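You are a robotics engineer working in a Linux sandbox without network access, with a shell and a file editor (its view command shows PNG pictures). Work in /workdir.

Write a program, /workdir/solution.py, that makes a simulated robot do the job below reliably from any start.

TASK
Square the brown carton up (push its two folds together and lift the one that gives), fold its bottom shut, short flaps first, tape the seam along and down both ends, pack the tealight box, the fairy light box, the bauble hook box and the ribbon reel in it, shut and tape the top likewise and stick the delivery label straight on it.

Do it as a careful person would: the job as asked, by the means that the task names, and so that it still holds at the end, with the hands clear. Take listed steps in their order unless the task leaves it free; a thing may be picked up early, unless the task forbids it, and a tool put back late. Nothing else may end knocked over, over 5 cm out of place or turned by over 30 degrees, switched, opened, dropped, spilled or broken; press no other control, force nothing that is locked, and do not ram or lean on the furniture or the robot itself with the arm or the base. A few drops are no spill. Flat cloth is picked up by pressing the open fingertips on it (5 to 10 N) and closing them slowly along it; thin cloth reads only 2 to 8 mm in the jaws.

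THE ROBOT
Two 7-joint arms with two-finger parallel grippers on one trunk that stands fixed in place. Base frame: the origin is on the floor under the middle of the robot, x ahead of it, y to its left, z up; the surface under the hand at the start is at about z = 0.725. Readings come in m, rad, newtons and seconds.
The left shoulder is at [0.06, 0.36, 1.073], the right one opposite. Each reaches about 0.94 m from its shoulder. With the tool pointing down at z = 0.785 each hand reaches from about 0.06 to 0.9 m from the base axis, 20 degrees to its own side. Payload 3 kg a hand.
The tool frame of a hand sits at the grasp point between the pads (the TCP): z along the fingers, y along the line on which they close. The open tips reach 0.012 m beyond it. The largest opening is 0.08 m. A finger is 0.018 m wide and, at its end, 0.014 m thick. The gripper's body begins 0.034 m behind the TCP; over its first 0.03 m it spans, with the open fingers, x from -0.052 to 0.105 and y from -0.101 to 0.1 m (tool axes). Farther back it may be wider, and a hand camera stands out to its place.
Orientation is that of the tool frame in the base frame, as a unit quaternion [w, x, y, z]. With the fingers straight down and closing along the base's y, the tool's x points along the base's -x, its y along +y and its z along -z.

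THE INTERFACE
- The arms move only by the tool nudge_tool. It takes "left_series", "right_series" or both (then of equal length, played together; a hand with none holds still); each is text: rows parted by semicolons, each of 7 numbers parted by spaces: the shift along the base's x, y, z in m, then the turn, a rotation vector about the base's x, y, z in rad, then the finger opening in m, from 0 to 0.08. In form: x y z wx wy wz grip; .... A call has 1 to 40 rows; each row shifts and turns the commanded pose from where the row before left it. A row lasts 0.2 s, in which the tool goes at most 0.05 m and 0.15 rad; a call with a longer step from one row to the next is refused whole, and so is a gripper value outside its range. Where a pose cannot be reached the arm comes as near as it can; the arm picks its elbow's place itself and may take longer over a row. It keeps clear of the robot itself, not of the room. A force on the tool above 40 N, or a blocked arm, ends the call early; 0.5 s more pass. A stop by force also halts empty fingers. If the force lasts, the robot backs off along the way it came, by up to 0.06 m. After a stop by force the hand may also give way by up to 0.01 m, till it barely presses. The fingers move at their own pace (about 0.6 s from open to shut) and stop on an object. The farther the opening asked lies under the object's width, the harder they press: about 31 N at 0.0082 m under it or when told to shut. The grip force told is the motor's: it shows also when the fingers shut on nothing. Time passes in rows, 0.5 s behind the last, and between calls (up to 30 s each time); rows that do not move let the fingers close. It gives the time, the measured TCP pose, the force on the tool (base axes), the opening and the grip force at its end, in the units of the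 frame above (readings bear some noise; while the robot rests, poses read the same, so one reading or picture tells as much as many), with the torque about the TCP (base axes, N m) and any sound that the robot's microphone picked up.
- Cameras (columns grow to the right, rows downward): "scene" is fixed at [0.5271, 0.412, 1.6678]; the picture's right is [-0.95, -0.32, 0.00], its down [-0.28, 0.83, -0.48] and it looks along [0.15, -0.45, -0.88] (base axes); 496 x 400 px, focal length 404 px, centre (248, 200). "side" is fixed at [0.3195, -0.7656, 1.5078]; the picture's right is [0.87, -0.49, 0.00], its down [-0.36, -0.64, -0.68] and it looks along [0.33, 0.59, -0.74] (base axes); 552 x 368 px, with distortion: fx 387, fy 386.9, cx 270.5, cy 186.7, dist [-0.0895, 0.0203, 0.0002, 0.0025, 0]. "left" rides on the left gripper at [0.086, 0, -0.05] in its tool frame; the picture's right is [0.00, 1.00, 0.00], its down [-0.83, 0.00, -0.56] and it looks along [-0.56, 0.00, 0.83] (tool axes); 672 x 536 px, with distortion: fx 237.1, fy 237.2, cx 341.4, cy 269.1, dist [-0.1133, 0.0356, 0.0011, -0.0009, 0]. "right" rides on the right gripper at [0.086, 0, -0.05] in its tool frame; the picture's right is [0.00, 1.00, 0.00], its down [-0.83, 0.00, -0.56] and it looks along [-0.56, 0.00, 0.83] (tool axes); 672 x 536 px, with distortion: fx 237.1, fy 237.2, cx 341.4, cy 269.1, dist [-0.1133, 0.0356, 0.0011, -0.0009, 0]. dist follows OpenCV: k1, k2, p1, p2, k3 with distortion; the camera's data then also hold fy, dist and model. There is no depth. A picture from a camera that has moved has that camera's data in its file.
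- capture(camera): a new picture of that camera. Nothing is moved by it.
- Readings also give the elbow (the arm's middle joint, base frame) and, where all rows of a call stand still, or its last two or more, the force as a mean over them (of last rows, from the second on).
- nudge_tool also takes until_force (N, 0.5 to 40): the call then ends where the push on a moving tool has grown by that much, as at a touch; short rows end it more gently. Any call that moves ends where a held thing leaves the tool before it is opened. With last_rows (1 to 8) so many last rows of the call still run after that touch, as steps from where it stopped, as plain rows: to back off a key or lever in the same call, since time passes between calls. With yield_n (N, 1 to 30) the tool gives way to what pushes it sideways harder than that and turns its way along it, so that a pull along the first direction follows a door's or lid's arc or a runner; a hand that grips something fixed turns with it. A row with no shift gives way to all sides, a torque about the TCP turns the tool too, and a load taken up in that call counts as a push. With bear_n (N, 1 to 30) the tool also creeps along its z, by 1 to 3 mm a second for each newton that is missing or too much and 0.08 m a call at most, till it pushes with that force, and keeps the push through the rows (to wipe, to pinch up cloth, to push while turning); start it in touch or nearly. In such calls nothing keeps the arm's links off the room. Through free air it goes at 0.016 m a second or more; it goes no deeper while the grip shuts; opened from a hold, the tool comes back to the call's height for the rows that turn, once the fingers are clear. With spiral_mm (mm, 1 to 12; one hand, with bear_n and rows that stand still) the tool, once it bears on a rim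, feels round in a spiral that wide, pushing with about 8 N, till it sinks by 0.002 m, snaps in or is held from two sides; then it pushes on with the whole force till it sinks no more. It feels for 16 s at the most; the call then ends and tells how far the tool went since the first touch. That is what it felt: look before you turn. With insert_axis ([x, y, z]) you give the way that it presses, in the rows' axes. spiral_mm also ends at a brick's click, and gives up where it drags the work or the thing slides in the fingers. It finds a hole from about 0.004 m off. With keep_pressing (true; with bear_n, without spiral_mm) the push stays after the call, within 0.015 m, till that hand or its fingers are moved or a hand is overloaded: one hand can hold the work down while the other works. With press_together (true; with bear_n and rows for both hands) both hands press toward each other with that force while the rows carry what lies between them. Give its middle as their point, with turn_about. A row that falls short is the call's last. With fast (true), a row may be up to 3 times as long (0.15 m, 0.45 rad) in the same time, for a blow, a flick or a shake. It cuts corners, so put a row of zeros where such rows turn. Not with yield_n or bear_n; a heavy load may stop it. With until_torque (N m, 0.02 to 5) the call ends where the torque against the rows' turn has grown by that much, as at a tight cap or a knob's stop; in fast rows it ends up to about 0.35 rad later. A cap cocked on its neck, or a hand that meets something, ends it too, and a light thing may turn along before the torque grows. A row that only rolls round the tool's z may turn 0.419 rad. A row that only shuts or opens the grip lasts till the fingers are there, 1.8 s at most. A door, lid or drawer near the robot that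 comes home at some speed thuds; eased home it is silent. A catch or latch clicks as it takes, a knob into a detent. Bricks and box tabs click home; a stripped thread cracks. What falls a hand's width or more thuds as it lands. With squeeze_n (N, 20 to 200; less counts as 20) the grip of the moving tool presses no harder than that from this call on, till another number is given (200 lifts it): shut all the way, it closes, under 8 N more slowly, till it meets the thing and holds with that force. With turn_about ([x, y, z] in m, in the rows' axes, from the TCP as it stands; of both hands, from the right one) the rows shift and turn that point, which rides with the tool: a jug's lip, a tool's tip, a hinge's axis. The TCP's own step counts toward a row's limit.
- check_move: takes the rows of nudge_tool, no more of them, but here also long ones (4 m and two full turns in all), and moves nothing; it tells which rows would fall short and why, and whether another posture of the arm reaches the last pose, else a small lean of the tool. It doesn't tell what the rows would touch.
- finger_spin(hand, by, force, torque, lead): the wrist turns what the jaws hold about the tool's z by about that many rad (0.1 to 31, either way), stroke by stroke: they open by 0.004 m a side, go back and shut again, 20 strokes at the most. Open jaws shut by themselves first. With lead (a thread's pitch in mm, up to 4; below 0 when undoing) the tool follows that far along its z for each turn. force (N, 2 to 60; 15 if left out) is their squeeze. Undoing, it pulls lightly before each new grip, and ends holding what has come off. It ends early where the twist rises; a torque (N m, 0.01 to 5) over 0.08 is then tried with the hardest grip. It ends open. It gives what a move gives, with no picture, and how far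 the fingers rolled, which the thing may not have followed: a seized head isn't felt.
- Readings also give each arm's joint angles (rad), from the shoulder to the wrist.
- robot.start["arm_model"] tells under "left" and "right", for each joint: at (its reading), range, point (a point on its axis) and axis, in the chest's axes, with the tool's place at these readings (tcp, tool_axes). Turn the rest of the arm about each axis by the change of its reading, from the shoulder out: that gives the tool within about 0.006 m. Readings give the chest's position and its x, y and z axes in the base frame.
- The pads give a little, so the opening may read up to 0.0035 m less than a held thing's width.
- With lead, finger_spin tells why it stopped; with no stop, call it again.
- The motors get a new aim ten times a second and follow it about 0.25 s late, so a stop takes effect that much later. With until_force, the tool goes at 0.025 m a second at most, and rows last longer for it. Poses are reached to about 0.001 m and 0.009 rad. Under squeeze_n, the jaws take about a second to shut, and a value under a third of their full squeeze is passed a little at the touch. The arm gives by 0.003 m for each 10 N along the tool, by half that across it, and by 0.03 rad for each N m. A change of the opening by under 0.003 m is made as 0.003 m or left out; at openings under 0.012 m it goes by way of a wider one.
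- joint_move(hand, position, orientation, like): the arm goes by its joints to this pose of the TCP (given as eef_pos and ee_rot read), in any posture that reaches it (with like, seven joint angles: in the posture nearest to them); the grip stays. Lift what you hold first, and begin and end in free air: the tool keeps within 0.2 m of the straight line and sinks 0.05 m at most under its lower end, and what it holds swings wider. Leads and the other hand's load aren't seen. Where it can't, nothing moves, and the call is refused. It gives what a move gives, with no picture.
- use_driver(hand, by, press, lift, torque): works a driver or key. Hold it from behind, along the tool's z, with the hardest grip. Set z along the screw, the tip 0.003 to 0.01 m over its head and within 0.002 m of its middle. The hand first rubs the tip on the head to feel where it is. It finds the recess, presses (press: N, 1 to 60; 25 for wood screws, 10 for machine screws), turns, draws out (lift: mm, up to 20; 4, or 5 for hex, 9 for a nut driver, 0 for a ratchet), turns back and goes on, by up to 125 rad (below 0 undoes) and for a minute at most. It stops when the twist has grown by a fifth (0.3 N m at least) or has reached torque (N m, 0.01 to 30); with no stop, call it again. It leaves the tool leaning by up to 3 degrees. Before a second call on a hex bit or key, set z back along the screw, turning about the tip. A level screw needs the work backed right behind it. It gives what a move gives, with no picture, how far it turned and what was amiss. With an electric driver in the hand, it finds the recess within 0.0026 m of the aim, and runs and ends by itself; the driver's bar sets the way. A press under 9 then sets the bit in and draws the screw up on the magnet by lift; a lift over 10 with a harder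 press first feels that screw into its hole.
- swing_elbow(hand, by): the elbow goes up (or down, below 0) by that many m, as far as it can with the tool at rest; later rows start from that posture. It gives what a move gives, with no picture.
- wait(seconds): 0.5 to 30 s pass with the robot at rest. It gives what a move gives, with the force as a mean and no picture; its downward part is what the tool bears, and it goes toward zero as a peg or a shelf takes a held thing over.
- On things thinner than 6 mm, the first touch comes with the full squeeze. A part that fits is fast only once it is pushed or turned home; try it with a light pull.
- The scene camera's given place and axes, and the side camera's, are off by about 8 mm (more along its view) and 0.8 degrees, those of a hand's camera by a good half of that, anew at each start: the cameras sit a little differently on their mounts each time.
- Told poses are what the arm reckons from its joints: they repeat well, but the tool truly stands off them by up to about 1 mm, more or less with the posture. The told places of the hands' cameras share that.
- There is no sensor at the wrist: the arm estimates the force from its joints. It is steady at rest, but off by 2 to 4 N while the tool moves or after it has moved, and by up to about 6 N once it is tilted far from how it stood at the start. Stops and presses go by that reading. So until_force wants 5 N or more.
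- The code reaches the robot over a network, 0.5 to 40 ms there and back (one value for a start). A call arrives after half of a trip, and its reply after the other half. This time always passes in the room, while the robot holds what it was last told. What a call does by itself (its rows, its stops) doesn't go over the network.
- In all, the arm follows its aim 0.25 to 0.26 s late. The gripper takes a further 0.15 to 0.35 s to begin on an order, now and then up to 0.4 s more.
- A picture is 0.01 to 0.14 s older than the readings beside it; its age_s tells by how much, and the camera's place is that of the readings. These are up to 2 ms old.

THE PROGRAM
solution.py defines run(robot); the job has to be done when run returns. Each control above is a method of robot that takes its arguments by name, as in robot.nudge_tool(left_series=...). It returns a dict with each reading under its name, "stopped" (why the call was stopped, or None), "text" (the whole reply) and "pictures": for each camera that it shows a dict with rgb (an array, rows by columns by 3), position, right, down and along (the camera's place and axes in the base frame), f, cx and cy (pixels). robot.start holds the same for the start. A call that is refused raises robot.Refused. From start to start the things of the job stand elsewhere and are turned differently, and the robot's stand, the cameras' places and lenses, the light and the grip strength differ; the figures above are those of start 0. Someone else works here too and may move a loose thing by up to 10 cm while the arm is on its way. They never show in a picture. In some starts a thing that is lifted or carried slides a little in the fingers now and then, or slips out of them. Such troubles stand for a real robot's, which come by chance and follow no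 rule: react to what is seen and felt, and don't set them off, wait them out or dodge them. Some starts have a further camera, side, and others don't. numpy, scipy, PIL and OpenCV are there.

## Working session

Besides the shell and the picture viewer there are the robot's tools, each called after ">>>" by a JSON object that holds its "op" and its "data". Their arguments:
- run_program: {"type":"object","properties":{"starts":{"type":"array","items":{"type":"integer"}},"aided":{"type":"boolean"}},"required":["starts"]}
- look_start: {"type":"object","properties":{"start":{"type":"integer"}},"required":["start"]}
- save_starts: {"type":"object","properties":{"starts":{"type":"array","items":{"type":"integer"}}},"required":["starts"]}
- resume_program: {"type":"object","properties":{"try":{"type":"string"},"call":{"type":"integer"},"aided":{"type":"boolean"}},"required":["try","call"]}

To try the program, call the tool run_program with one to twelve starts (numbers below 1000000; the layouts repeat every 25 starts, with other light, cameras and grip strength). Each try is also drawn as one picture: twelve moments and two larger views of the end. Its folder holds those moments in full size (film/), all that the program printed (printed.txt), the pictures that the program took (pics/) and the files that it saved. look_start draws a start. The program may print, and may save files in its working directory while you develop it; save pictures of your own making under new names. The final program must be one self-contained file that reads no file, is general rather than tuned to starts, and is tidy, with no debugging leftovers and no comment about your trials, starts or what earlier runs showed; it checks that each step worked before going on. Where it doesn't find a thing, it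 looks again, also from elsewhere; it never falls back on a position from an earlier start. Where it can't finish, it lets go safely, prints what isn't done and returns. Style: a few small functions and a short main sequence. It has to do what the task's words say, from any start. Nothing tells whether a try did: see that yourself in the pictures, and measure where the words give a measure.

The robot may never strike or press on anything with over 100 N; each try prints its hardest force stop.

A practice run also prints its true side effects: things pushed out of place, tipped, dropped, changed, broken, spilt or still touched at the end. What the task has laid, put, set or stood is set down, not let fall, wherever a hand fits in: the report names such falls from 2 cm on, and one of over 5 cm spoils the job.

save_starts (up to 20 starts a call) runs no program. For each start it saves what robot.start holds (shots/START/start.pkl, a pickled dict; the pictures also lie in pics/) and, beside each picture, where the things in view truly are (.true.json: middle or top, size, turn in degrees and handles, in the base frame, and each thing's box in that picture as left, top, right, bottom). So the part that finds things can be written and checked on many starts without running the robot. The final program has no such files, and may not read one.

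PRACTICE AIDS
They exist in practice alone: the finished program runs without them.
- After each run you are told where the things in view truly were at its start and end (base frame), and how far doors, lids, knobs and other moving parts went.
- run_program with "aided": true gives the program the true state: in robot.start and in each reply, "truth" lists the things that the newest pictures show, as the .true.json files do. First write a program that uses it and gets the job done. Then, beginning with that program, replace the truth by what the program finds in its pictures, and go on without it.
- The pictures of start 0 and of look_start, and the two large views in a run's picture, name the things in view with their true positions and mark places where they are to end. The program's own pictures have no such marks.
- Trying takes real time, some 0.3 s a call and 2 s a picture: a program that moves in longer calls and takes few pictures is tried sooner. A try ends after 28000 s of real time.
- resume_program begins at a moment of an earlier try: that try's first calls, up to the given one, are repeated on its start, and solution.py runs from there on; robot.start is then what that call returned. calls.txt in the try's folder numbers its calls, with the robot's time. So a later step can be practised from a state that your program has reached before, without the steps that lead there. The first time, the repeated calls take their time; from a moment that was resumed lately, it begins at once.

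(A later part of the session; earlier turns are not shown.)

```bash
cd /workdir; cat src/3_sight.py
```

```text
# ---------------------------------------------------------------- seeing

# Each colour's hue (the direction of log R/G and log B/G), the tolerance of that, and its least saturation.
HUES = {'card': (-61, 16, 0.2), 'red': (-4, 26, 0.4), 'green': (-140, 40, 0.14), 'blue': (138, 40, 0.12)}
GLOSSY = ('green', 'blue')       # these show white where they glare
COLOURS = {'carton': 'card', 'tape gun': 'red', 'label': 'paper', 'tealight box': 'green', 'fairy light box': 'blue',
           'ribbon reel': 'red', 'bauble hook box': 'white'}
HANDLE_SECTION = [*itertools.product((-0.011, 0.011), (-0.0125, 0.0125)), *itertools.product((-0.0074, 0.0074), (-0.016, 0.016))]
# Things of which only some parts show the colour.
MARKS = {'tape gun': [drum(0.002, 0.0015, 0.0384, (TABLE + 0.0535, TABLE + 0.054)),
                      np.array([[(x, -0.0256 + y, TABLE + 0.029 + z) for y, z in HANDLE_SECTION] for x in (-0.186, -0.061)])],
         'ribbon reel': [drum(0, 0, 0.024, (TABLE + 0.0298, TABLE + 0.03))],
         'bauble hook box': [block((-0.0325, 0.0325), (-0.0225, 0.0225), (TABLE + 0.0248, TABLE + 0.025))]}
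# For a search: the size of the patch of colour, the turn after which it looks the same, and the area.
GOODS_AREA = (0.48, 1.02, -0.42, 0.47)
SEARCH = {'carton': (0.25, 180, (0.5, 0.9, -0.45, 0.1)), 'tape gun': (0.07, 360, (0.55, 1.05, -0.8, -0.15)),
          'label': (0.09, 180, (0.55, 1.05, -0.85, -0.35)), 'tealight box': (0.07, 180, GOODS_AREA),
          'fairy light box': (0.06, 180, GOODS_AREA), 'bauble hook box': (0.05, 180, GOODS_AREA), 'ribbon reel': (0.05, 1, GOODS_AREA)}
Sighting = namedtuple('Sighting', 'quality spot form')
CLEAR = 1.3                      # the quality of a sighting that is beyond doubt
FLAP_DOUBT = 150                 # pixels of card in the wrong place
LOOSE_MOUNT = vec(0.004, 0.004, 0.005, 0.5, 0.5, 0.5)


def quality(sighting):
    return sighting.quality


def looseness(name):
    """How far a rough spot of the thing may be off; the round reel has no yaw to fit."""
    return vec(0.01, 0.01, 0 if name == 'ribbon reel' else 5)


def ramp(value, low, high):
    return np.clip((value - low) / (high - low), 0, 1)


def sample(image, pixels):
    """The image's values at an array of pixel places; zero outside it."""
    places = np.clip(pixels, -9, 9999).astype(np.float32)
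    return cv2.remap(image, places.reshape(len(places), -1, 2), None, cv2.INTER_LINEAR).reshape(places.shape[:-1] + image.shape[2:])


class View:
    """A picture of a hand's camera, freed of distortion. The mount corrects the camera's told place."""

    def __init__(self, picture, mount):
        self.lens = np.array([[picture['f'], 0, picture['cx']], [0, picture.get('fy', picture['f']), picture['cy']], [0, 0, 1]])
        flat = cv2.undistort(picture['rgb'], self.lens, np.array(picture.get('dist', np.zeros(5)), float))
        self.rgb = cv2.GaussianBlur(flat.astype(np.float32), (0, 0), 0.7)
        self.axes = np.c_[picture['right'], picture['down'], picture['along']]
        self.place, self.mount = np.array(picture['position']), mount
        self.free = np.pad(np.ones(np.array(flat.shape[:2]) // 2 - 6, np.uint8), 3)
        self.grey, self.maps = None, {}

    def screen(self, shape):
        """Leave out what the shape hides."""
        self.free[cv2.dilate(self.shadow(shape), np.ones((9, 9))) > 0] = 0

    def project(self, points):
        """Pixels, and depths along the camera's axis."""
        local = ((points - self.place) @ self.axes - self.mount[:3]) @ rot(self.mount[3:], 1)
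        return local @ self.lens[:2].T / np.maximum(local[..., 2:], 0.01), local[..., 2]

    def shadow(self, shape):
        """What the shape covers, at half the picture's size."""
        mask = np.zeros_like(self.free)
        for prism in shape:
            pixels, depth = self.project(prism.reshape(-1, 3))
            if depth.max() > 0.02:
                cv2.fillConvexPoly(mask, cv2.convexHull((4 * pixels - 2).round().astype(np.int32)), 1, shift=3)
        return mask

    def sees(self, pixels):
        return sample(self.free, pixels / 2) > 0

    def table_grey(self):
        pixels, _ = self.project(grid(0.58, 0.92, -0.7, 0.38, 0.01, TABLE).reshape(-1, 3))
        colours = sample(self.rgb, pixels)[self.sees(pixels)]
        near = np.abs(np.log((colours + 1) / np.median(colours, axis=0))).max(axis=1) < 0.3
        return np.median(colours[near], axis=0)

    def likeness(self, colour):
        """From 0 to 1, how much each pixel is of the colour; at half the picture's size."""
        if colour not in self.maps:
            tone = np.log((cv2.resize(self.rgb, self.free.shape[::-1], interpolation=cv2.INTER_AREA) + 4) / (self.grey + 4))
            red, blue = tone[..., 0] - tone[..., 1], tone[..., 2] - tone[..., 1]
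            like = ramp(tone.mean(axis=2), 0.3, 0.7)
            if colour in ('white', 'paper'):
                like *= ramp(np.hypot(red, blue), 0.4, 0.27)
            elif colour != 'light':
                hue, tolerance, least = HUES[colour]
                off = abs(wrap(np.degrees(np.arctan2(blue, red)) - hue))
                like = ramp(off, tolerance, tolerance / 2) * ramp(np.hypot(red, blue), 0.75 * least, 1.15 * least)
            self.maps[colour] = like.astype(np.float32)
        return self.maps[colour]

    def likeness_at(self, colour, pixels):
        return sample(self.likeness(colour), pixels / 2 - 0.25)

    def fill(self, shape, colour):
        """The number of pixels in the shape's outline and the colour's sum over them; the same for a rim round it."""
        mask = self.shadow(shape)
        zones = mask & self.free, (cv2.dilate(mask, np.ones((7, 7))) - mask) & self.free
        maps = self.likeness(colour), self.likeness('light' if colour == 'white' else colour)
        return np.array([cv2.countNonZero(zone) * vec(1, cv2.mean(like, zone)[0]) for like, zone in zip(maps, zones)])

    def shows_tape(self, points, across):
        """For each point on the card, whether a strip through it looks unlike the bare card on both sides."""
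        offsets = vec(-0.016, -0.01, 0.01, 0.016, -0.045, -0.038, 0.038, 0.045)
        pixels, depth = self.project(points[:, None] + offsets[:, None] * across)
        tone = np.log(sample(self.rgb, pixels) + 4)
        change = np.median(tone[:, :4], axis=1) - np.median(tone[:, 4:], axis=1)
        self.signal = np.where((self.sees(pixels) & (depth > 0.03)).all(axis=1), np.maximum(change[:, 0] - change[:, 2], change.min(axis=1)), np.nan) #D
        tinted, glaring = change[:, 0] - change[:, 2] > 0.2, change.min(axis=1) > 0.2
        return (self.sees(pixels) & (depth > 0.03)).all(axis=1) & (tinted | glaring)

    def outline(self, shape):
        """Places along the shape's outline: the weights that mix each from its corners, and the outward directions."""
        corners = np.concatenate([prism.reshape(-1, 3) for prism in shape])
        pixels, depth = self.project(corners)
        pick, mixes, normals, first = np.eye(len(corners)), [], [], 0
        for prism in shape:
            hull = first + cv2.convexHull(pixels[first:first + prism.size // 3].astype(np.float32), returnPoints=False).ravel()
            first += prism.size // 3
            for a, b in zip(hull, np.roll(hull, -1)):
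                along = pixels[b] - pixels[a]
                count = int(np.clip(np.linalg.norm(along) / 6, 1, 40))
                share = (np.arange(count)[:, None] + 0.5) / count
                mixes.append(pick[a] * (1 - share) + pick[b] * share)
                normals.append(np.tile(vec(along[1], -along[0]) / (np.linalg.norm(along) + 1e-9), (count, 1)))
        mix, normal = np.concatenate(mixes), np.concatenate(normals)
        places, depth = self.project(mix @ corners)
        keep = self.sees(places) & (depth > 0.03) & (sample(self.shadow(shape), (places + 4 * normal) / 2) == 0)
        return mix[keep], normal[keep], places[keep]

    def edges(self, places, normal, colour, reach):
        """How far along each direction the colour's edge lies; nan where there is none within reach."""
        steps = np.arange(-reach - 3, reach + 3.1, 0.25)
        line = places[:, None] + steps[:, None] * normal[:, None]
        rgb, like = sample(self.rgb, line), self.likeness_at(colour, line)
        if colour in GLOSSY:
            like = np.maximum(like, 0.5 * self.likeness_at('white', line))
        change = np.linalg.norm(rgb[:, 16:-8] - rgb[:, 8:-16], axis=2)
        inside, outside, steps = like[:, :-24], like[:, 24:], steps[12:-12]
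        rough = (change * (inside + 0.1) * (1.2 - outside) * np.exp(-(steps / reach) ** 2 / 2)).argmax(axis=1)
        best = np.where(abs(steps - steps[rough, None]) <= 1, change, 0).argmax(axis=1)
        rows = np.arange(len(places))
        return np.where((change[rows, best] > 8) & (inside[rows, best] > 0.2) & (abs(steps[best]) < reach), steps[best], np.nan)


def grid(x_from, x_to, y_from, y_to, step, z):
    x, y = np.mgrid[x_from:x_to:step, y_from:y_to:step]
    return np.dstack([x, y, z + 0 * x])


def overlap(views, shape, colour):
    """A score that peaks where the colour fills the shape, and the colour's contrast across the outline."""
    (area, inside), (rim_area, outside) = sum(view.fill(shape, colour) for view in views)
    return inside - 0.4 * area - 0.5 * outside, inside / (area + 10) - outside / (rim_area + 1)


def climb(score, values, steps):
    """Change the values in place, one by one and in ever smaller steps, as long as the score grows."""
    best = score()
    for scale in (1, 0.5, 0.25):
        for _ in range(8):
            before = best
            for index, way in itertools.product(np.flatnonzero(steps), (scale, -scale)):
                values[index] += way * steps[index]
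                now = score()
                if now > best:
                    best = now
                else:
                    values[index] -= way * steps[index]
            if best == before:
                break


def fit_edges(views, things, values, spreads, reaches=(7, 4, 2.5)):
    """Change the values in place until the outlines of the things, each a shape's function and a colour, lie on edges.

    Returns the share of the outlines that does.
    """
    cuts = np.cumsum([len(array) for array in values])[:-1]
    guess, spread = np.concatenate(values), np.concatenate(spreads)
    state = np.zeros(len(guess))

    def misses(state, matches):
        for array, part in zip(values, np.split(guess + state * spread, cuts)):
            array[:] = part
        corners = [np.concatenate([prism.reshape(-1, 3) for prism in shape_of()]) for shape_of, _ in things]
        return np.concatenate([[]] + [((view.project(mix @ corners[index])[0] - aims) * normal).sum(axis=1)
                                      for view, index, mix, normal, aims in matches])

    for reach in reaches:
        matches, total = [], 5
        for view, (index, (shape_of, colour)) in itertools.product(views, enumerate(things)):
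            mix, normal, places = view.outline(shape_of())
            if len(places):
                offset = view.edges(places, normal, colour, reach)
                found = ~np.isnan(offset)
                matches.append((view, index, mix[found], normal[found], (places + offset[:, None] * normal)[found]))
                total += len(places)
        miss = misses(state, matches)
        slopes = np.array([(misses(state + 0.01 * unit, matches) - miss) / 0.01 for unit in np.eye(len(state))]).T
        step = 0 * state
        for scale in np.linspace(reach, reach / 5, 8):
            weighted = slopes.T / (1 + ((miss + slopes @ step) / scale) ** 2) ** 2 / 4
            step = -np.linalg.solve(weighted @ slopes + np.eye(len(state)), weighted @ miss + state)
        state += step
        miss = misses(state, matches)
    return (abs(miss) < 1.5).sum() / total


def likely_spots(views, colour, level, size, area):
    """Where on a level plane a patch of the colour of about that size stands out most."""
    places = grid(*area, 0.005, level)
    seen, colours = 0.5, 0
    for view in views:
        pixels, depth = view.project(places)
        shown = view.sees(pixels) & (depth > 0.03)
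        seen, colours = seen + shown, colours + shown * view.likeness_at(colour, pixels)
    inner, outer = (cv2.GaussianBlur(colours / seen, (0, 0), size * share / 0.005) for share in (0.3, 0.8))
    height = inner - 1.6 * outer
    peaks = (height == cv2.dilate(height, np.ones((7, 7)))) & (height > 0.3 * height.max()) & (height > 0.02)
    return places[peaks][np.argsort(-height[peaks])[:5], :2]


class Bench:
    """The arms, and what the hand cameras have shown of the things on the table."""

    def __init__(self, robot):
        self.robot, self.arms = robot, Arms(robot)
        self.mounts, self.grey = {hand: np.zeros(6) for hand in SIDE}, {}
        self.stance, self.form = FLAT, np.zeros(5)
        self.spot = {}           # the things on the table
        self.stowed = set()      # what is in or on the carton
        self.home = None         # where the tape gun belongs

    def shape(self, name, form=None):
        if name == 'carton':
            return flat_shape() if self.stance == FLAT else carton_shape(self.stance, self.form if form is None else form)
        return good_shape(name) if name in GOODS else gun_shape() if name == 'tape gun' else label_shape()

    def points_of(self, name):
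        return at(self.spot[name], cloud(self.shape(name)))

    def points(self, *but):
        return np.concatenate([np.zeros((0, 3))] + [self.points_of(name) for name in self.spot if name not in but])

    def marks(self, name, spot, form=None, raised=0):
        """The parts of the thing that show its colour, were it at the spot."""
        return [at(spot, prism) + raised * Z for prism in MARKS.get(name) or self.shape(name, form)]

    def view(self, hand):
        view = View(self.robot.capture(camera=hand)['pictures'][hand], self.mounts[hand])
        for each in SIDE:
            pose = self.arms.pose(each)
            view.screen(hand_shape(pose, self.arms.width(each)))
            if each in self.arms.held:
                name, grasp = self.arms.held[each]
                view.screen([(prism - grasp.p) @ grasp.R @ pose.R.T + pose.p for prism in self.shape(name)])
        if hand not in self.grey:
            self.grey[hand] = view.table_grey()
        view.grey = self.grey[hand]
        return view

    def fit(self, name, views, spot, form, raised=0):
        """Fit the thing's outline to the edges in the pictures, from the spot and the form on."""
        spot, form, colour, bends = spot.copy(), form.copy(), COLOURS[name], np.zeros(5)
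        if name == 'carton' and self.stance != FLAT:
            bends[0] = 6 if self.stance == ON_END else 1
            bends[1:] = (form[1:] < 80) * (self.stance in (BOTTOM_UP, UPRIGHT)) * (8 if len(views) > 1 else 2)
        things = [(lambda: self.marks(name, spot, form, raised), colour)]
        on_edges = fit_edges(views, things, [spot, form], [0.4 * looseness(name), bends])
        return Sighting(on_edges + overlap(views, things[0][0](), colour)[1], spot, form)

    def roam(self, name, views, spot, form, raised=0):
        """Move the outline onto the nearest patch of the thing's colour and fit it there."""
        spot = spot.copy()
        climb(lambda: overlap(views, self.marks(name, spot, form, raised), COLOURS[name])[0], spot, 1.4 * looseness(name))
        starts = [vec(*at(spot, along * X)[:2], spot[2]) for along in (0, 0.007, -0.007, 0.014, -0.014)]
        return max((self.fit(name, views, start, form, raised) for start in starts), key=quality)

    def guesses(self, name, views, area, raised=0):
        """The spots in the area at which the thing most likely is."""
        size, period, _ = SEARCH[name]
        colour, scored = COLOURS[name], []
        level = self.marks(name, 0 * Z, raised=raised)[0][..., 2].max()
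        for place in likely_spots(views, colour, level, size, area):
            spots = [vec(*place, yaw) for yaw in np.arange(-period / 2, period / 2, 15)]
            scores = [overlap(views, self.marks(name, spot, raised=raised), colour)[0] for spot in spots]
            scored.append((max(scores), spots[np.argmax(scores)]))
        return [spot for _, spot in sorted(scored, key=lambda pair: -pair[0])[:3]]

    def sight(self, name, views, spot, form, area=None, raised=0):
        """The best sighting at or near the spot, or else anywhere in the area."""
        best = Sighting(0, spot, form)
        if spot is not None:
            best = self.fit(name, views, spot, form, raised)
            best = max(best, self.roam(name, views, spot, form, raised), key=lambda other: other.quality + 0.04 * (other is best))
        if area and best.quality < CLEAR:
            best = max([best] + [self.roam(name, views, guess, form, raised) for guess in self.guesses(name, views, area, raised)], key=quality)
        print('   sight', name, len(views), round(best.quality, 2), best.spot is None or best.spot.round(4), best.form.round() if name == 'carton' else '') #D
        return best

    def seen_form(self, views, spot, form):
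        """The carton's form, with any flap put right that the views clearly show at another angle."""
        for index in range(1, 5):
            forms = [np.where(np.arange(5) == index, angle, form) for angle in (form[index], -55, -25, 0, 50, 90)]
            scores = [overlap(views, self.marks('carton', spot, other), 'card')[0] for other in forms]
            if max(scores) > scores[0] + FLAP_DOUBT:
                form = forms[np.argmax(scores)]
        return form

    def find(self, name, views, area=None):
        """Take the thing's spot from the views; returns whether they show it."""
        if name != 'carton' and self.stance != FLAT:
            for view in views:
                view.screen(self.marks('carton', self.spot['carton']))
        best = self.sight(name, views, self.spot.get(name), self.form, area)
        if name == 'carton' and self.stance in (BOTTOM_UP, UPRIGHT) and len(views) > 1:
            spot = best.spot if best.quality > CLEAR else self.spot[name]
            form = self.seen_form(views, spot, best.form)
            if form is not best.form:
                best = max(best, self.sight(name, views, spot, form), key=quality)
        found = best.quality > (0.85 if COLOURS[name] in HUES else 1.05)
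        if found:
            self.spot[name], self.form = best.spot, best.form
        return found

    def look(self, name, *hands):
        """Find the thing again with these hands' cameras; returns its spot."""
        require(self.find(name, [self.view(hand) for hand in hands]), f'the {name} is not where it was')
        return self.spot[name]

    def stays(self, name, hand):
        """Whether the thing, though partly hidden, is still seen at its spot."""
        seen = self.sight(name, [self.view(hand)], self.spot[name], self.form)
        return seen.quality > 0.6 and apart(seen.spot, self.spot[name]) < 0.014

    def calibrate(self, views):
        """Correct the cameras' mounts so that all views agree on the things that are easy to tell."""
        found = {name: self.sight(name, views, None, self.form, SEARCH[name][2]) for name in COLOURS if name != 'bauble hook box'}
        spots = {name: sighting.spot for name, sighting in found.items() if sighting.quality > 0.75}
        things = [(lambda name=name: self.marks(name, spots[name]), COLOURS[name]) for name in spots]
        fit_edges(views, things, [*spots.values(), *self.mounts.values()], [*map(looseness, spots), LOOSE_MOUNT, LOOSE_MOUNT],
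                  reaches=(8, 6, 5, 4, 3, 2.5))
```

```bash
cd /workdir; sed -n 1,380p src/4_steps.py
```

```text
# ---------------------------------------------------------------- looking round

# Places (x, y, z, yaw, lean) of the left hand, which the right hand mirrors; the second round is for what is still missing.
SURVEY = [[(0.56, 0.2, 1.08, 0, 0), (0.62, 0.12, 1.04, -70, 0), (0.56, 0.07, 1.02, 50, 10), (0.66, 0.09, 1.04, -150, 18)],
          [(0.68, 0.3, 1.06, -90, 0), (0.7, 0.1, 1.06, 0, 10), (0.5, 0.12, 1.06, 0, 0)]]


def both(pose_of, *args):
    """Mirrored ways for the two hands, from a function of the side and each of the values."""
    return {hand: [pose_of(s, *values) for values in zip(*args)] for hand, s in SIDE.items()}


def park(bench, *hands):
    """Bring the hands to their places beside the work, with the arms in the plain posture."""
    arms = bench.arms
    rest = {hand: Pose(vec(0.64, -0.04 + 0.46 * SIDE[hand], 1.06), DOWN, 0.08) for hand in hands}
    try:
        arms.travel(**rest)
    except Trouble:
        if min(arms.goal[hand].p[2] for hand in hands) < 1.0:
            raise
    for hand in hands:
        if arms.tangled(hand, 0.8) or np.linalg.norm(arms.goal[hand].p - rest[hand].p) > 0.01:
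            print('   untangle', hand, arms.readings[hand + '_joint angles']) #D
            arms.untangle(hand, rest[hand])


def form_in(stance):
    """The form of a carton that has just come into the stance."""
    return vec(15 * (stance == ON_END), 0, 0, 0, 0)


def find_stance(bench, views):
    """After a turn that went wrong, the carton may be a quarter further on or back."""
    options = []
    for stance, form in [(bench.stance, bench.form)] + [(s, form_in(s)) for s in (bench.stance + 1, bench.stance - 1)]:
        if FLAT <= stance <= UPRIGHT:
            bench.stance, bench.form = stance, form
            options.append((bench.sight('carton', views, None, form, SEARCH['carton'][2]).quality - 0.2 * bool(options), stance, form))
    _, bench.stance, bench.form = max(options, key=lambda option: option[0])


def survey(bench):
    """Look over the table from several places and find all that is on it."""
    missing = [name for name in COLOURS if name not in bench.stowed and name not in [held for held, _ in bench.arms.held.values()]]
    views = []
    for places in SURVEY:
        for x, y, z, yaw, lean in places:
            bench.arms.move(**{hand: [Pose(vec(x, s * (y + 0.12) - 0.12, z), aim(s * yaw, lean, 180), 0.08)] for hand, s in SIDE.items()})
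            views += [bench.view(hand) for hand in SIDE]
        if not bench.spot:
            bench.calibrate(views)
        elif 'carton' in missing:
            find_stance(bench, views)
        missing = [name for name in missing if not bench.find(name, views, SEARCH[name][2])]
        if not missing:
            break
    for name in missing:
        print(f'The {name} is not to be seen on the table.')
        if name != 'carton':
            bench.spot.pop(name, None)
    require('carton' not in missing, 'the carton is not found')


def approach(bench, name, height=1.06, **hover):
    """Bring the hands to poses near the thing and look, until it is seen to have stayed as it was."""
    require(name in bench.spot, f'the {name} is not found')
    for _ in range(4):
        spot, form = bench.spot[name], bench.form
        bench.arms.travel(spot, height, **hover)
        moved = apart(spot, bench.look(name, *hover))
        require(abs(bench.form - form).max() < 25, 'the carton or a flap does not stand as it should')
        if moved < 0.012:
            return bench.spot[name]
        require(name not in GOODS, f'the {name} has been moved')
        height = 0
    raise Trouble(f'the {name} keeps moving')


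def inspect_carton(bench):
    """Look at the squared carton from both sides."""
    level = MIDDLE[bench.stance] + 0.23
    return approach(bench, 'carton', **{hand: tip((-0.02, 0.21 * s, level), aim(-90 * s, 12, 90 * s), 0.08)
                                        for hand, s in SIDE.items()})


# ---------------------------------------------------------------- squaring the carton

def room_to_open(spot, others):
    """How much room the flat carton and the hands at its folds have at a spot."""
    zones = [((-0.128, -FOLD, 0), (0.128, FOLD, 2)), ((-0.105, -FOLD - 0.045, 0), (0.105, FOLD + 0.035, 2)),
             ((-0.02, -FOLD - 0.085, 0), (0.02, FOLD + 0.04, 2))]
    return gap(seen_from(spot, others), zones)


def slide_flat(bench, goal):
    arms = bench.arms
    press = tip((0, -0.035, TABLE + 0.025), DOWN, 0.08)
    spot = approach(bench, 'carton', 0.95, right=shifted(press, 0.18 * Z))
    arms.move(spot, right=[press])
    arms.shift('right', -0.025 * Z, until_force=6)
    press.p[2] = arms.goal['right'].p[2]
    arms.move(spot + 1.05 * (goal - spot), right=[press], step=0.008, turn=2, bear_n=8)
    arms.shift('right', 0.22 * Z)
    bench.spot['carton'] = goal
    bench.look('carton', 'right')


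def make_room(bench):
    """Slide the flat carton, under the fingertips, to where both its folds are free."""
    offsets = itertools.product((-0.005, 0.015), np.arange(-0.08, 0.1, 0.01), range(-12, 13, 4))
    spots = [WORK * (1, 1, 0) + offset for offset in offsets]
    for _ in range(8):
        here, others = bench.spot['carton'], bench.points('carton')
        goal = max(spots, key=lambda spot: min(room_to_open(spot, others), 0.03) - 0.05 * apart(spot, WORK))
        room = room_to_open(goal, others)
        print('   room', round(room, 3), goal, here.round(3), round(room_to_open(here, others), 3)) #D
        if room < 0.012:
            nearest = min(GOODS.keys() & bench.spot, key=lambda name: room_to_open(goal, bench.points_of(name)))
            require(move_aside(bench, nearest, 0.16), f'the {nearest} cannot be moved out of the way')
        elif apart(here, goal) < 0.04 and room_to_open(here, others) > min(room, 0.02) - 0.01:
            return
        else:
            slide_flat(bench, goal)
    raise Trouble('there is no room to open the carton')


def on_folds(opening, rise, left_lean, right_lean, slide, lift, squeeze):
    """A finger edge of each hand in the groove of a fold, for a carton opened and tipped by these angles."""
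    hinge = vec(0, FOLD - LENGTH + slide, TABLE + CARD + lift)
    left = hinge + LENGTH * vec(0, cos(rise), sin(rise)) + 0.0007 * max(0, cos(opening)) * Z
    right = hinge + WIDTH * vec(0, -cos(opening - rise), sin(opening - rise))
    right -= vec(0, 0.001 * sin(opening), 0.0025 * max(0, cos(opening)))
    inward = squeeze * (right - left) / np.linalg.norm(right - left)
    poses = []
    for point, R in ((left + inward, aim(90, left_lean, 90)), (right - inward, aim(-90, right_lean, -90))):
        poses.append(tip(point - FINGER * R[:, 0], R, 0.05))
    return poses


def follow_folds(arms, keys, first_spot, last_spot):
    """Carry the carton between its folds through the keys, each being the arguments of on_folds."""
    ways = []
    for share in np.linspace(0, 1, 5 * len(keys) - 4)[1:]:
        key = [np.interp(share, np.linspace(0, 1, len(keys)), column) for column in zip(*keys)]
        ways.append([placed(first_spot + share * (last_spot - first_spot), pose) for pose in on_folds(*key)])
    arms.move(left=[left for left, _ in ways], right=[right for _, right in ways], step=0.01, turn=3)


def feel_table(arms, hand):
    """Touch the table with the finger's edge; returns how far that stands off its told height."""
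    arms.shift(hand, -0.016 * Z, until_force=6, step=0.001)
    p, R, _ = arms.goal[hand]
    arms.shift(hand, 0.002 * Z)
    return np.clip(p[2] + TIP * R[2, 2] - FINGER * abs(R[2, 0]) - TABLE - 0.0002, -0.002, 0.002) * Z


def open_up(bench):
    """Push the folds together, lift the one that gives, bend the corners past square and stand the carton on end."""
    arms = bench.arms
    left, right = on_folds(2, 0, 10, 15, 0, 0, -0.007)
    spot = approach(bench, 'carton', 0.95, left=shifted(left, 0.13 * Z), right=shifted(right, 0.13 * Z))
    arms.move(spot, left=[shifted(left, 0.008 * Z)], right=[shifted(right, 0.008 * Z)], step=0.03)
    errors = [feel_table(arms, hand) for hand in SIDE]
    print('   table', errors) #D
    for opening, squeeze in ((2, -0.007), (2, 0.006), (6, 0.006), (6, 0.011), (10, 0.009), (15, 0.005)):
        left, right = map(shifted, on_folds(opening, 0, 10, 15, 0, 0, squeeze), errors)
        arms.move(spot, left=[left], right=[right], step=0.003)
        print('   open', opening, arms.force('left'), arms.force('right')) #D
    raised, bent = (35, 0, 15, 15, 0, 0.045, 0.002), (135, 43, 80, 32, -0.04, 0.008, 0.002)
    follow_folds(arms, [(15, 0, 10, 15, 0, 0, 0.005), (35, 0, 15, 15, 0, 0.008, 0.002), raised], spot, spot)
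    print('   raised', arms.force('left'), arms.force('right')) #D
    goal = vec(*at(WORK, 0.0365 * Y)[:2], WORK[2])
    follow_folds(arms, [raised, (55, 0, 37, 15, -0.02, 0.045, 0.002), (85, 14, 55, 21, -0.04, 0.03, 0.002),
                        (110, 25, 73, 25, -0.04, 0.015, 0.002), bent], spot, goal)
    arms.wait(20)
    print('   bent', arms.force('left'), arms.force('right')) #D
    follow_folds(arms, [bent, (115, 62, 45, 48, 0, 0.008, 0.002), (100, 74, 25, 58, 0.03, 0.003, 0.002),
                        (90, 78, 15, 58, 0.04, 0.0005, 0.002), (84, 76, 15, 56, 0.04, 0.0005, 0.002)], goal, goal)
    left, right = arms.goal['left'], arms.goal['right']
    arms.move(left=[shifted(left, vec(0, 0.02, 0.03))], right=[shifted(right, vec(0, -0.025, 0.02))], step=0.01)
    arms.move(left=[shifted(left, vec(0, 0.08, 0.06))], right=[shifted(right, vec(0, -0.06, 0.13))])
    check_turn(bench)


def check_turn(bench):
    """See that the carton stands at the work place in its next stance."""
    bench.stance += 1
    bench.spot['carton'], bench.form = WORK, form_in(bench.stance)
    inspect_carton(bench)


def square_up(bench):
    if bench.stance == FLAT:
        make_room(bench)
        fetch_goods(bench)
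        open_up(bench)


# For each stance: the hands' roll at the start, the grip from the carton's middle, and the wrists' lean.
ROLLS = {ON_END: (-90, vec(0, 0, 0.046), 0), BOTTOM_UP: (-35, vec(-0.046, 0, 0), 0),
         ON_OTHER_END: (-90, vec(-0.026, 0, 0.038), 12)}


def roll_over(bench):
    """Take the carton by its long walls between both hands, turn it by a quarter and set it down."""
    arms = bench.arms
    start, offset, lean = ROLLS[bench.stance]
    hold = -0.008 if lean else -0.006
    first = MIDDLE[bench.stance] * Z + offset
    last = MIDDLE[bench.stance + 1] * Z + rot(Y, 90) @ offset

    def clasp(side, point, turned, spare):
        reach = WIDTH / 2 + CARD + FINGER * sin(lean) + spare
        return tip(point + side * reach * Y, rot(Y, start + turned) @ aim(90 * side, 90 - lean, 90 * side), 0.08 if lean else 0.06)

    def swing(side, share):
        """The light carton turns in the air; with only its top flaps open it tips close over the table."""
        height = (first[2] - TABLE) * cos(90 * share) + (last[2] - TABLE) * sin(90 * share) + 0.015 if lean else 0.225
        point = vec(first[0] + share * (last[0] - first[0]), 0, TABLE + height)
        return placed(spot + share * (WORK - spot), clasp(side, point, 90 * share, hold))

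    spot = approach(bench, 'carton', **{hand: clasp(s, first + 0.06 * Z, 0, 0.08) for hand, s in SIDE.items()})
    arms.move(spot, **both(clasp, [first], [0], [0.025]))
    arms.move(spot, **both(clasp, [first], [0], [hold]), step=0.005)
    print('   clasp', lean, hold, arms.force('left'), arms.force('right')) #D
    require(arms.force('left')[1] - arms.force('right')[1] > 4, 'the hands did not meet the carton')
    arms.move(**both(swing, np.linspace(0, 1, 17)), step=0.02)
    print('   turned', arms.force('left'), arms.force('right'), arms.heard); arms.heard = '' #D
    arms.move(WORK, **both(clasp, [last + 0.015 * Z], [90], [hold]), step=0.02)
    arms.move(WORK, **both(clasp, [last - 0.0005 * Z] * 2, [90, 90], [hold, 0.015]), step=0.005)
    arms.move(WORK, **both(clasp, [last + 0.03 * Z], [90], [0.07]))
    check_turn(bench)


def stand(bench, stance):
    square_up(bench)
    while bench.stance < stance:
        roll_over(bench)
    require(bench.stance == stance, 'the carton has turned too far')


# ---------------------------------------------------------------- flaps

def rim(bench):
    """The height of the long flaps' creases."""
    return MIDDLE[bench.stance] + HEIGHT / 2


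def on_flap(bench, out, angle, radius, R, grip, inside=False):
    """The fingertips against a flap that stands at the angle (0 upright, 90 shut), so far from its crease."""
    is_long = abs(out[1])
    crease = out * (WIDTH if is_long else LENGTH) / 2 + (rim(bench) - (0 if is_long else STEP)) * Z
    face = (out * cos(angle) + Z * sin(angle)) * (-1 if inside else 1)
    along = Z * cos(angle) - out * sin(angle)
    bulk = FINGER * abs(face @ R[:, 0]) + (0.012 + grip / 2) * abs(face @ R[:, 1])
    if not inside:
        overhang = max(0, face @ R[:, 2]) / max(0.3, -along @ R[:, 2]) if angle < 0 else 0
        bulk += CARD / 2 + (FLAP - radius) * overhang
    return tip(crease + radius * along + bulk * face, R, grip)


def from_side(side, lean):
    return aim(-90 * side, lean, 90 * side)


def from_end(side, angle=0):
    """The left hand works the near short flap and the right hand the far one, leaning back where that is far out."""
    return aim(0, 33, 180) if side > 0 else aim(180, np.interp(angle, (-60, -15), (12, 0)), 180)


def expect_flaps(bench, flaps, angles):
    bench.form = bench.form.copy()
    bench.form[flaps] = angles


def sweep(bench, pose_of, first, last, back, hold, wide=0):
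    """Both hands swing a pair of flaps, so that their pushes cancel, and hold them until the creases have set."""
    arms = bench.arms
    start = {hand: shifted(pose_of(s, first), -s * wide * X) for hand, s in SIDE.items()}
    spot = approach(bench, 'carton', **{hand: shifted(pose, 0.1 * Z) for hand, pose in start.items()})
    arms.move(spot, **{hand: [pose] for hand, pose in start.items()}, step=0.03)
    arms.move(spot, **both(pose_of, np.linspace(first, last, 18)), step=0.012)
    print('   swept', arms.force('left'), arms.force('right')) #D
    arms.wait(hold)
    arms.move(spot, **both(pose_of, np.linspace(last, back, 6)[1:]), step=0.02)
    arms.move(**{hand: [shifted(arms.goal[hand], vec(0, y * s, 0.09)) for y in (0, 0.09)] for hand, s in SIDE.items()})


def spread_long_flaps(bench):
    def push(side, angle):
        radius, lean = np.interp(angle, (-100, -60, 0), (0.047, 0.051, 0.066)), np.interp(angle, (-35, 9), (14, 23))
        return on_flap(bench, side * Y, angle, radius, from_side(side, lean), 0.04, True)

    if bench.form[LONG].max() > -30:
        sweep(bench, push, 9, -100, -35, 3)
        expect_flaps(bench, LONG, SPLAYED[LONG])


def spread_short_flaps(bench):
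    def push(side, angle):
        R = aim(0, np.interp(angle, (-50, 0), (22, 33)), 180) if side > 0 else from_end(side)
        return on_flap(bench, -side * X, angle, np.interp(angle, (-85, 0), (0.05, 0.066)), R, 0, True)

    if bench.form[SHORT].max() > -25:
        sweep(bench, push, 12, -85, -25, 5)
        expect_flaps(bench, SHORT, SPLAYED[SHORT])


def open_flaps(bench):
    """Bend the top flaps outward, out of the packing hand's way."""
    spread_long_flaps(bench)
    spread_short_flaps(bench)
    inspect_carton(bench)


def fold_short_flaps(bench):
    def push(side, angle):
        return on_flap(bench, -side * X, angle, np.interp(angle, (20, 115), (0.058, 0.045)), from_end(side, angle), 0)

    splayed = bench.form[SHORT].min() < -12
    sweep(bench, push, -58 if splayed else -15, 108, 35, 15, 0.025 * splayed)
    expect_flaps(bench, SHORT, 62)
    inspect_carton(bench)


def fold_long_flaps(bench):
    """The right hand keeps both short flaps down until the left has folded a long one over them."""
    arms = bench.arms

    def push(side, angle, lean=45):
        return on_flap(bench, side * Y, angle, np.interp(angle, (30, 90), (0.059, 0.045)), from_side(side, lean), 0.05)

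    def beside(side):
        return [shifted(push(side, -62), vec(0, 0.05 * side, 0.06)), shifted(push(side, -62), vec(0, 0.02 * side, -0.004))]

    hold = tip((0, -0.045, rim(bench) - 0.002), aim(90), 0.08)
    spot = approach(bench, 'carton', left=shifted(beside(1)[0], 0.06 * Z), right=shifted(hold, 0.12 * Z))
    arms.move(spot, right=[shifted(hold, 0.055 * Z)], left=beside(1))
    arms.move(spot, right=[hold], step=0.01)
    print('   hold', arms.force('right')) #D
    arms.move(spot, left=[push(1, angle) for angle in range(-62, 59, 6)], step=0.01)
    arms.move(spot, right=[shifted(hold, 0.1 * Z), shifted(beside(-1)[0], 0.06 * Z), *beside(-1)])
    arms.move(spot, left=[push(1, angle, np.interp(angle, (58, 90), (45, 8))) for angle in range(62, 91, 4)], step=0.01)
    arms.shift('left', -0.004 * Z, step=0.003)
    print('   A down', arms.force('left')) #D
    arms.move(spot, right=[push(-1, angle) for angle in range(-62, 95, 6)], step=0.01)
    arms.wait(8)
    arms.move(spot, **both(lambda s, angle: push(s, angle, 8 if s > 0 else 45), range(90, 19, -10)), step=0.012)
    arms.move(**{hand: [shifted(arms.goal[hand], vec(0, 0.06 * s, 0.08))] for hand, s in SIDE.items()})
    expect_flaps(bench, slice(1, 5), (89, 89, 48, 48))
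    inspect_carton(bench)


def shut_flaps(bench):
    """Short flaps first; the long ones are spread beforehand, as the hands need their room."""
    if bench.form[SHORT].min() < 40:
        spread_long_flaps(bench)
        fold_short_flaps(bench)
    if bench.form[LONG].min() < 25:
        fold_long_flaps(bench)


# ---------------------------------------------------------------- tape

# The hand leans back until the handle's tail all but rests against it, so that the nose cannot droop.
GUN_GRASP = Pose(HANDLE, aim(0, 20, 180), 0.05)


def with_gun(point, tilt):
    """The pose that has the gun's roller at the point, its nose swung from straight down toward the robot."""
    gun = rot(Y, tilt) @ aim(-90, 90, -90) @ DOWN
    return Pose(np.asarray(point, float) - gun @ (ROLLER - HANDLE), gun @ GUN_GRASP.R, None)


def take_gun(bench):
    arms = bench.arms
    spot = approach(bench, 'tape gun', right=shifted(GUN_GRASP._replace(R=DOWN), 0.14 * Z))
    arms.move(spot, right=[shifted(GUN_GRASP, 0.06 * Z)], step=0.03)
    require(bench.stays('tape gun', 'right'), 'the tape gun has been moved')
```

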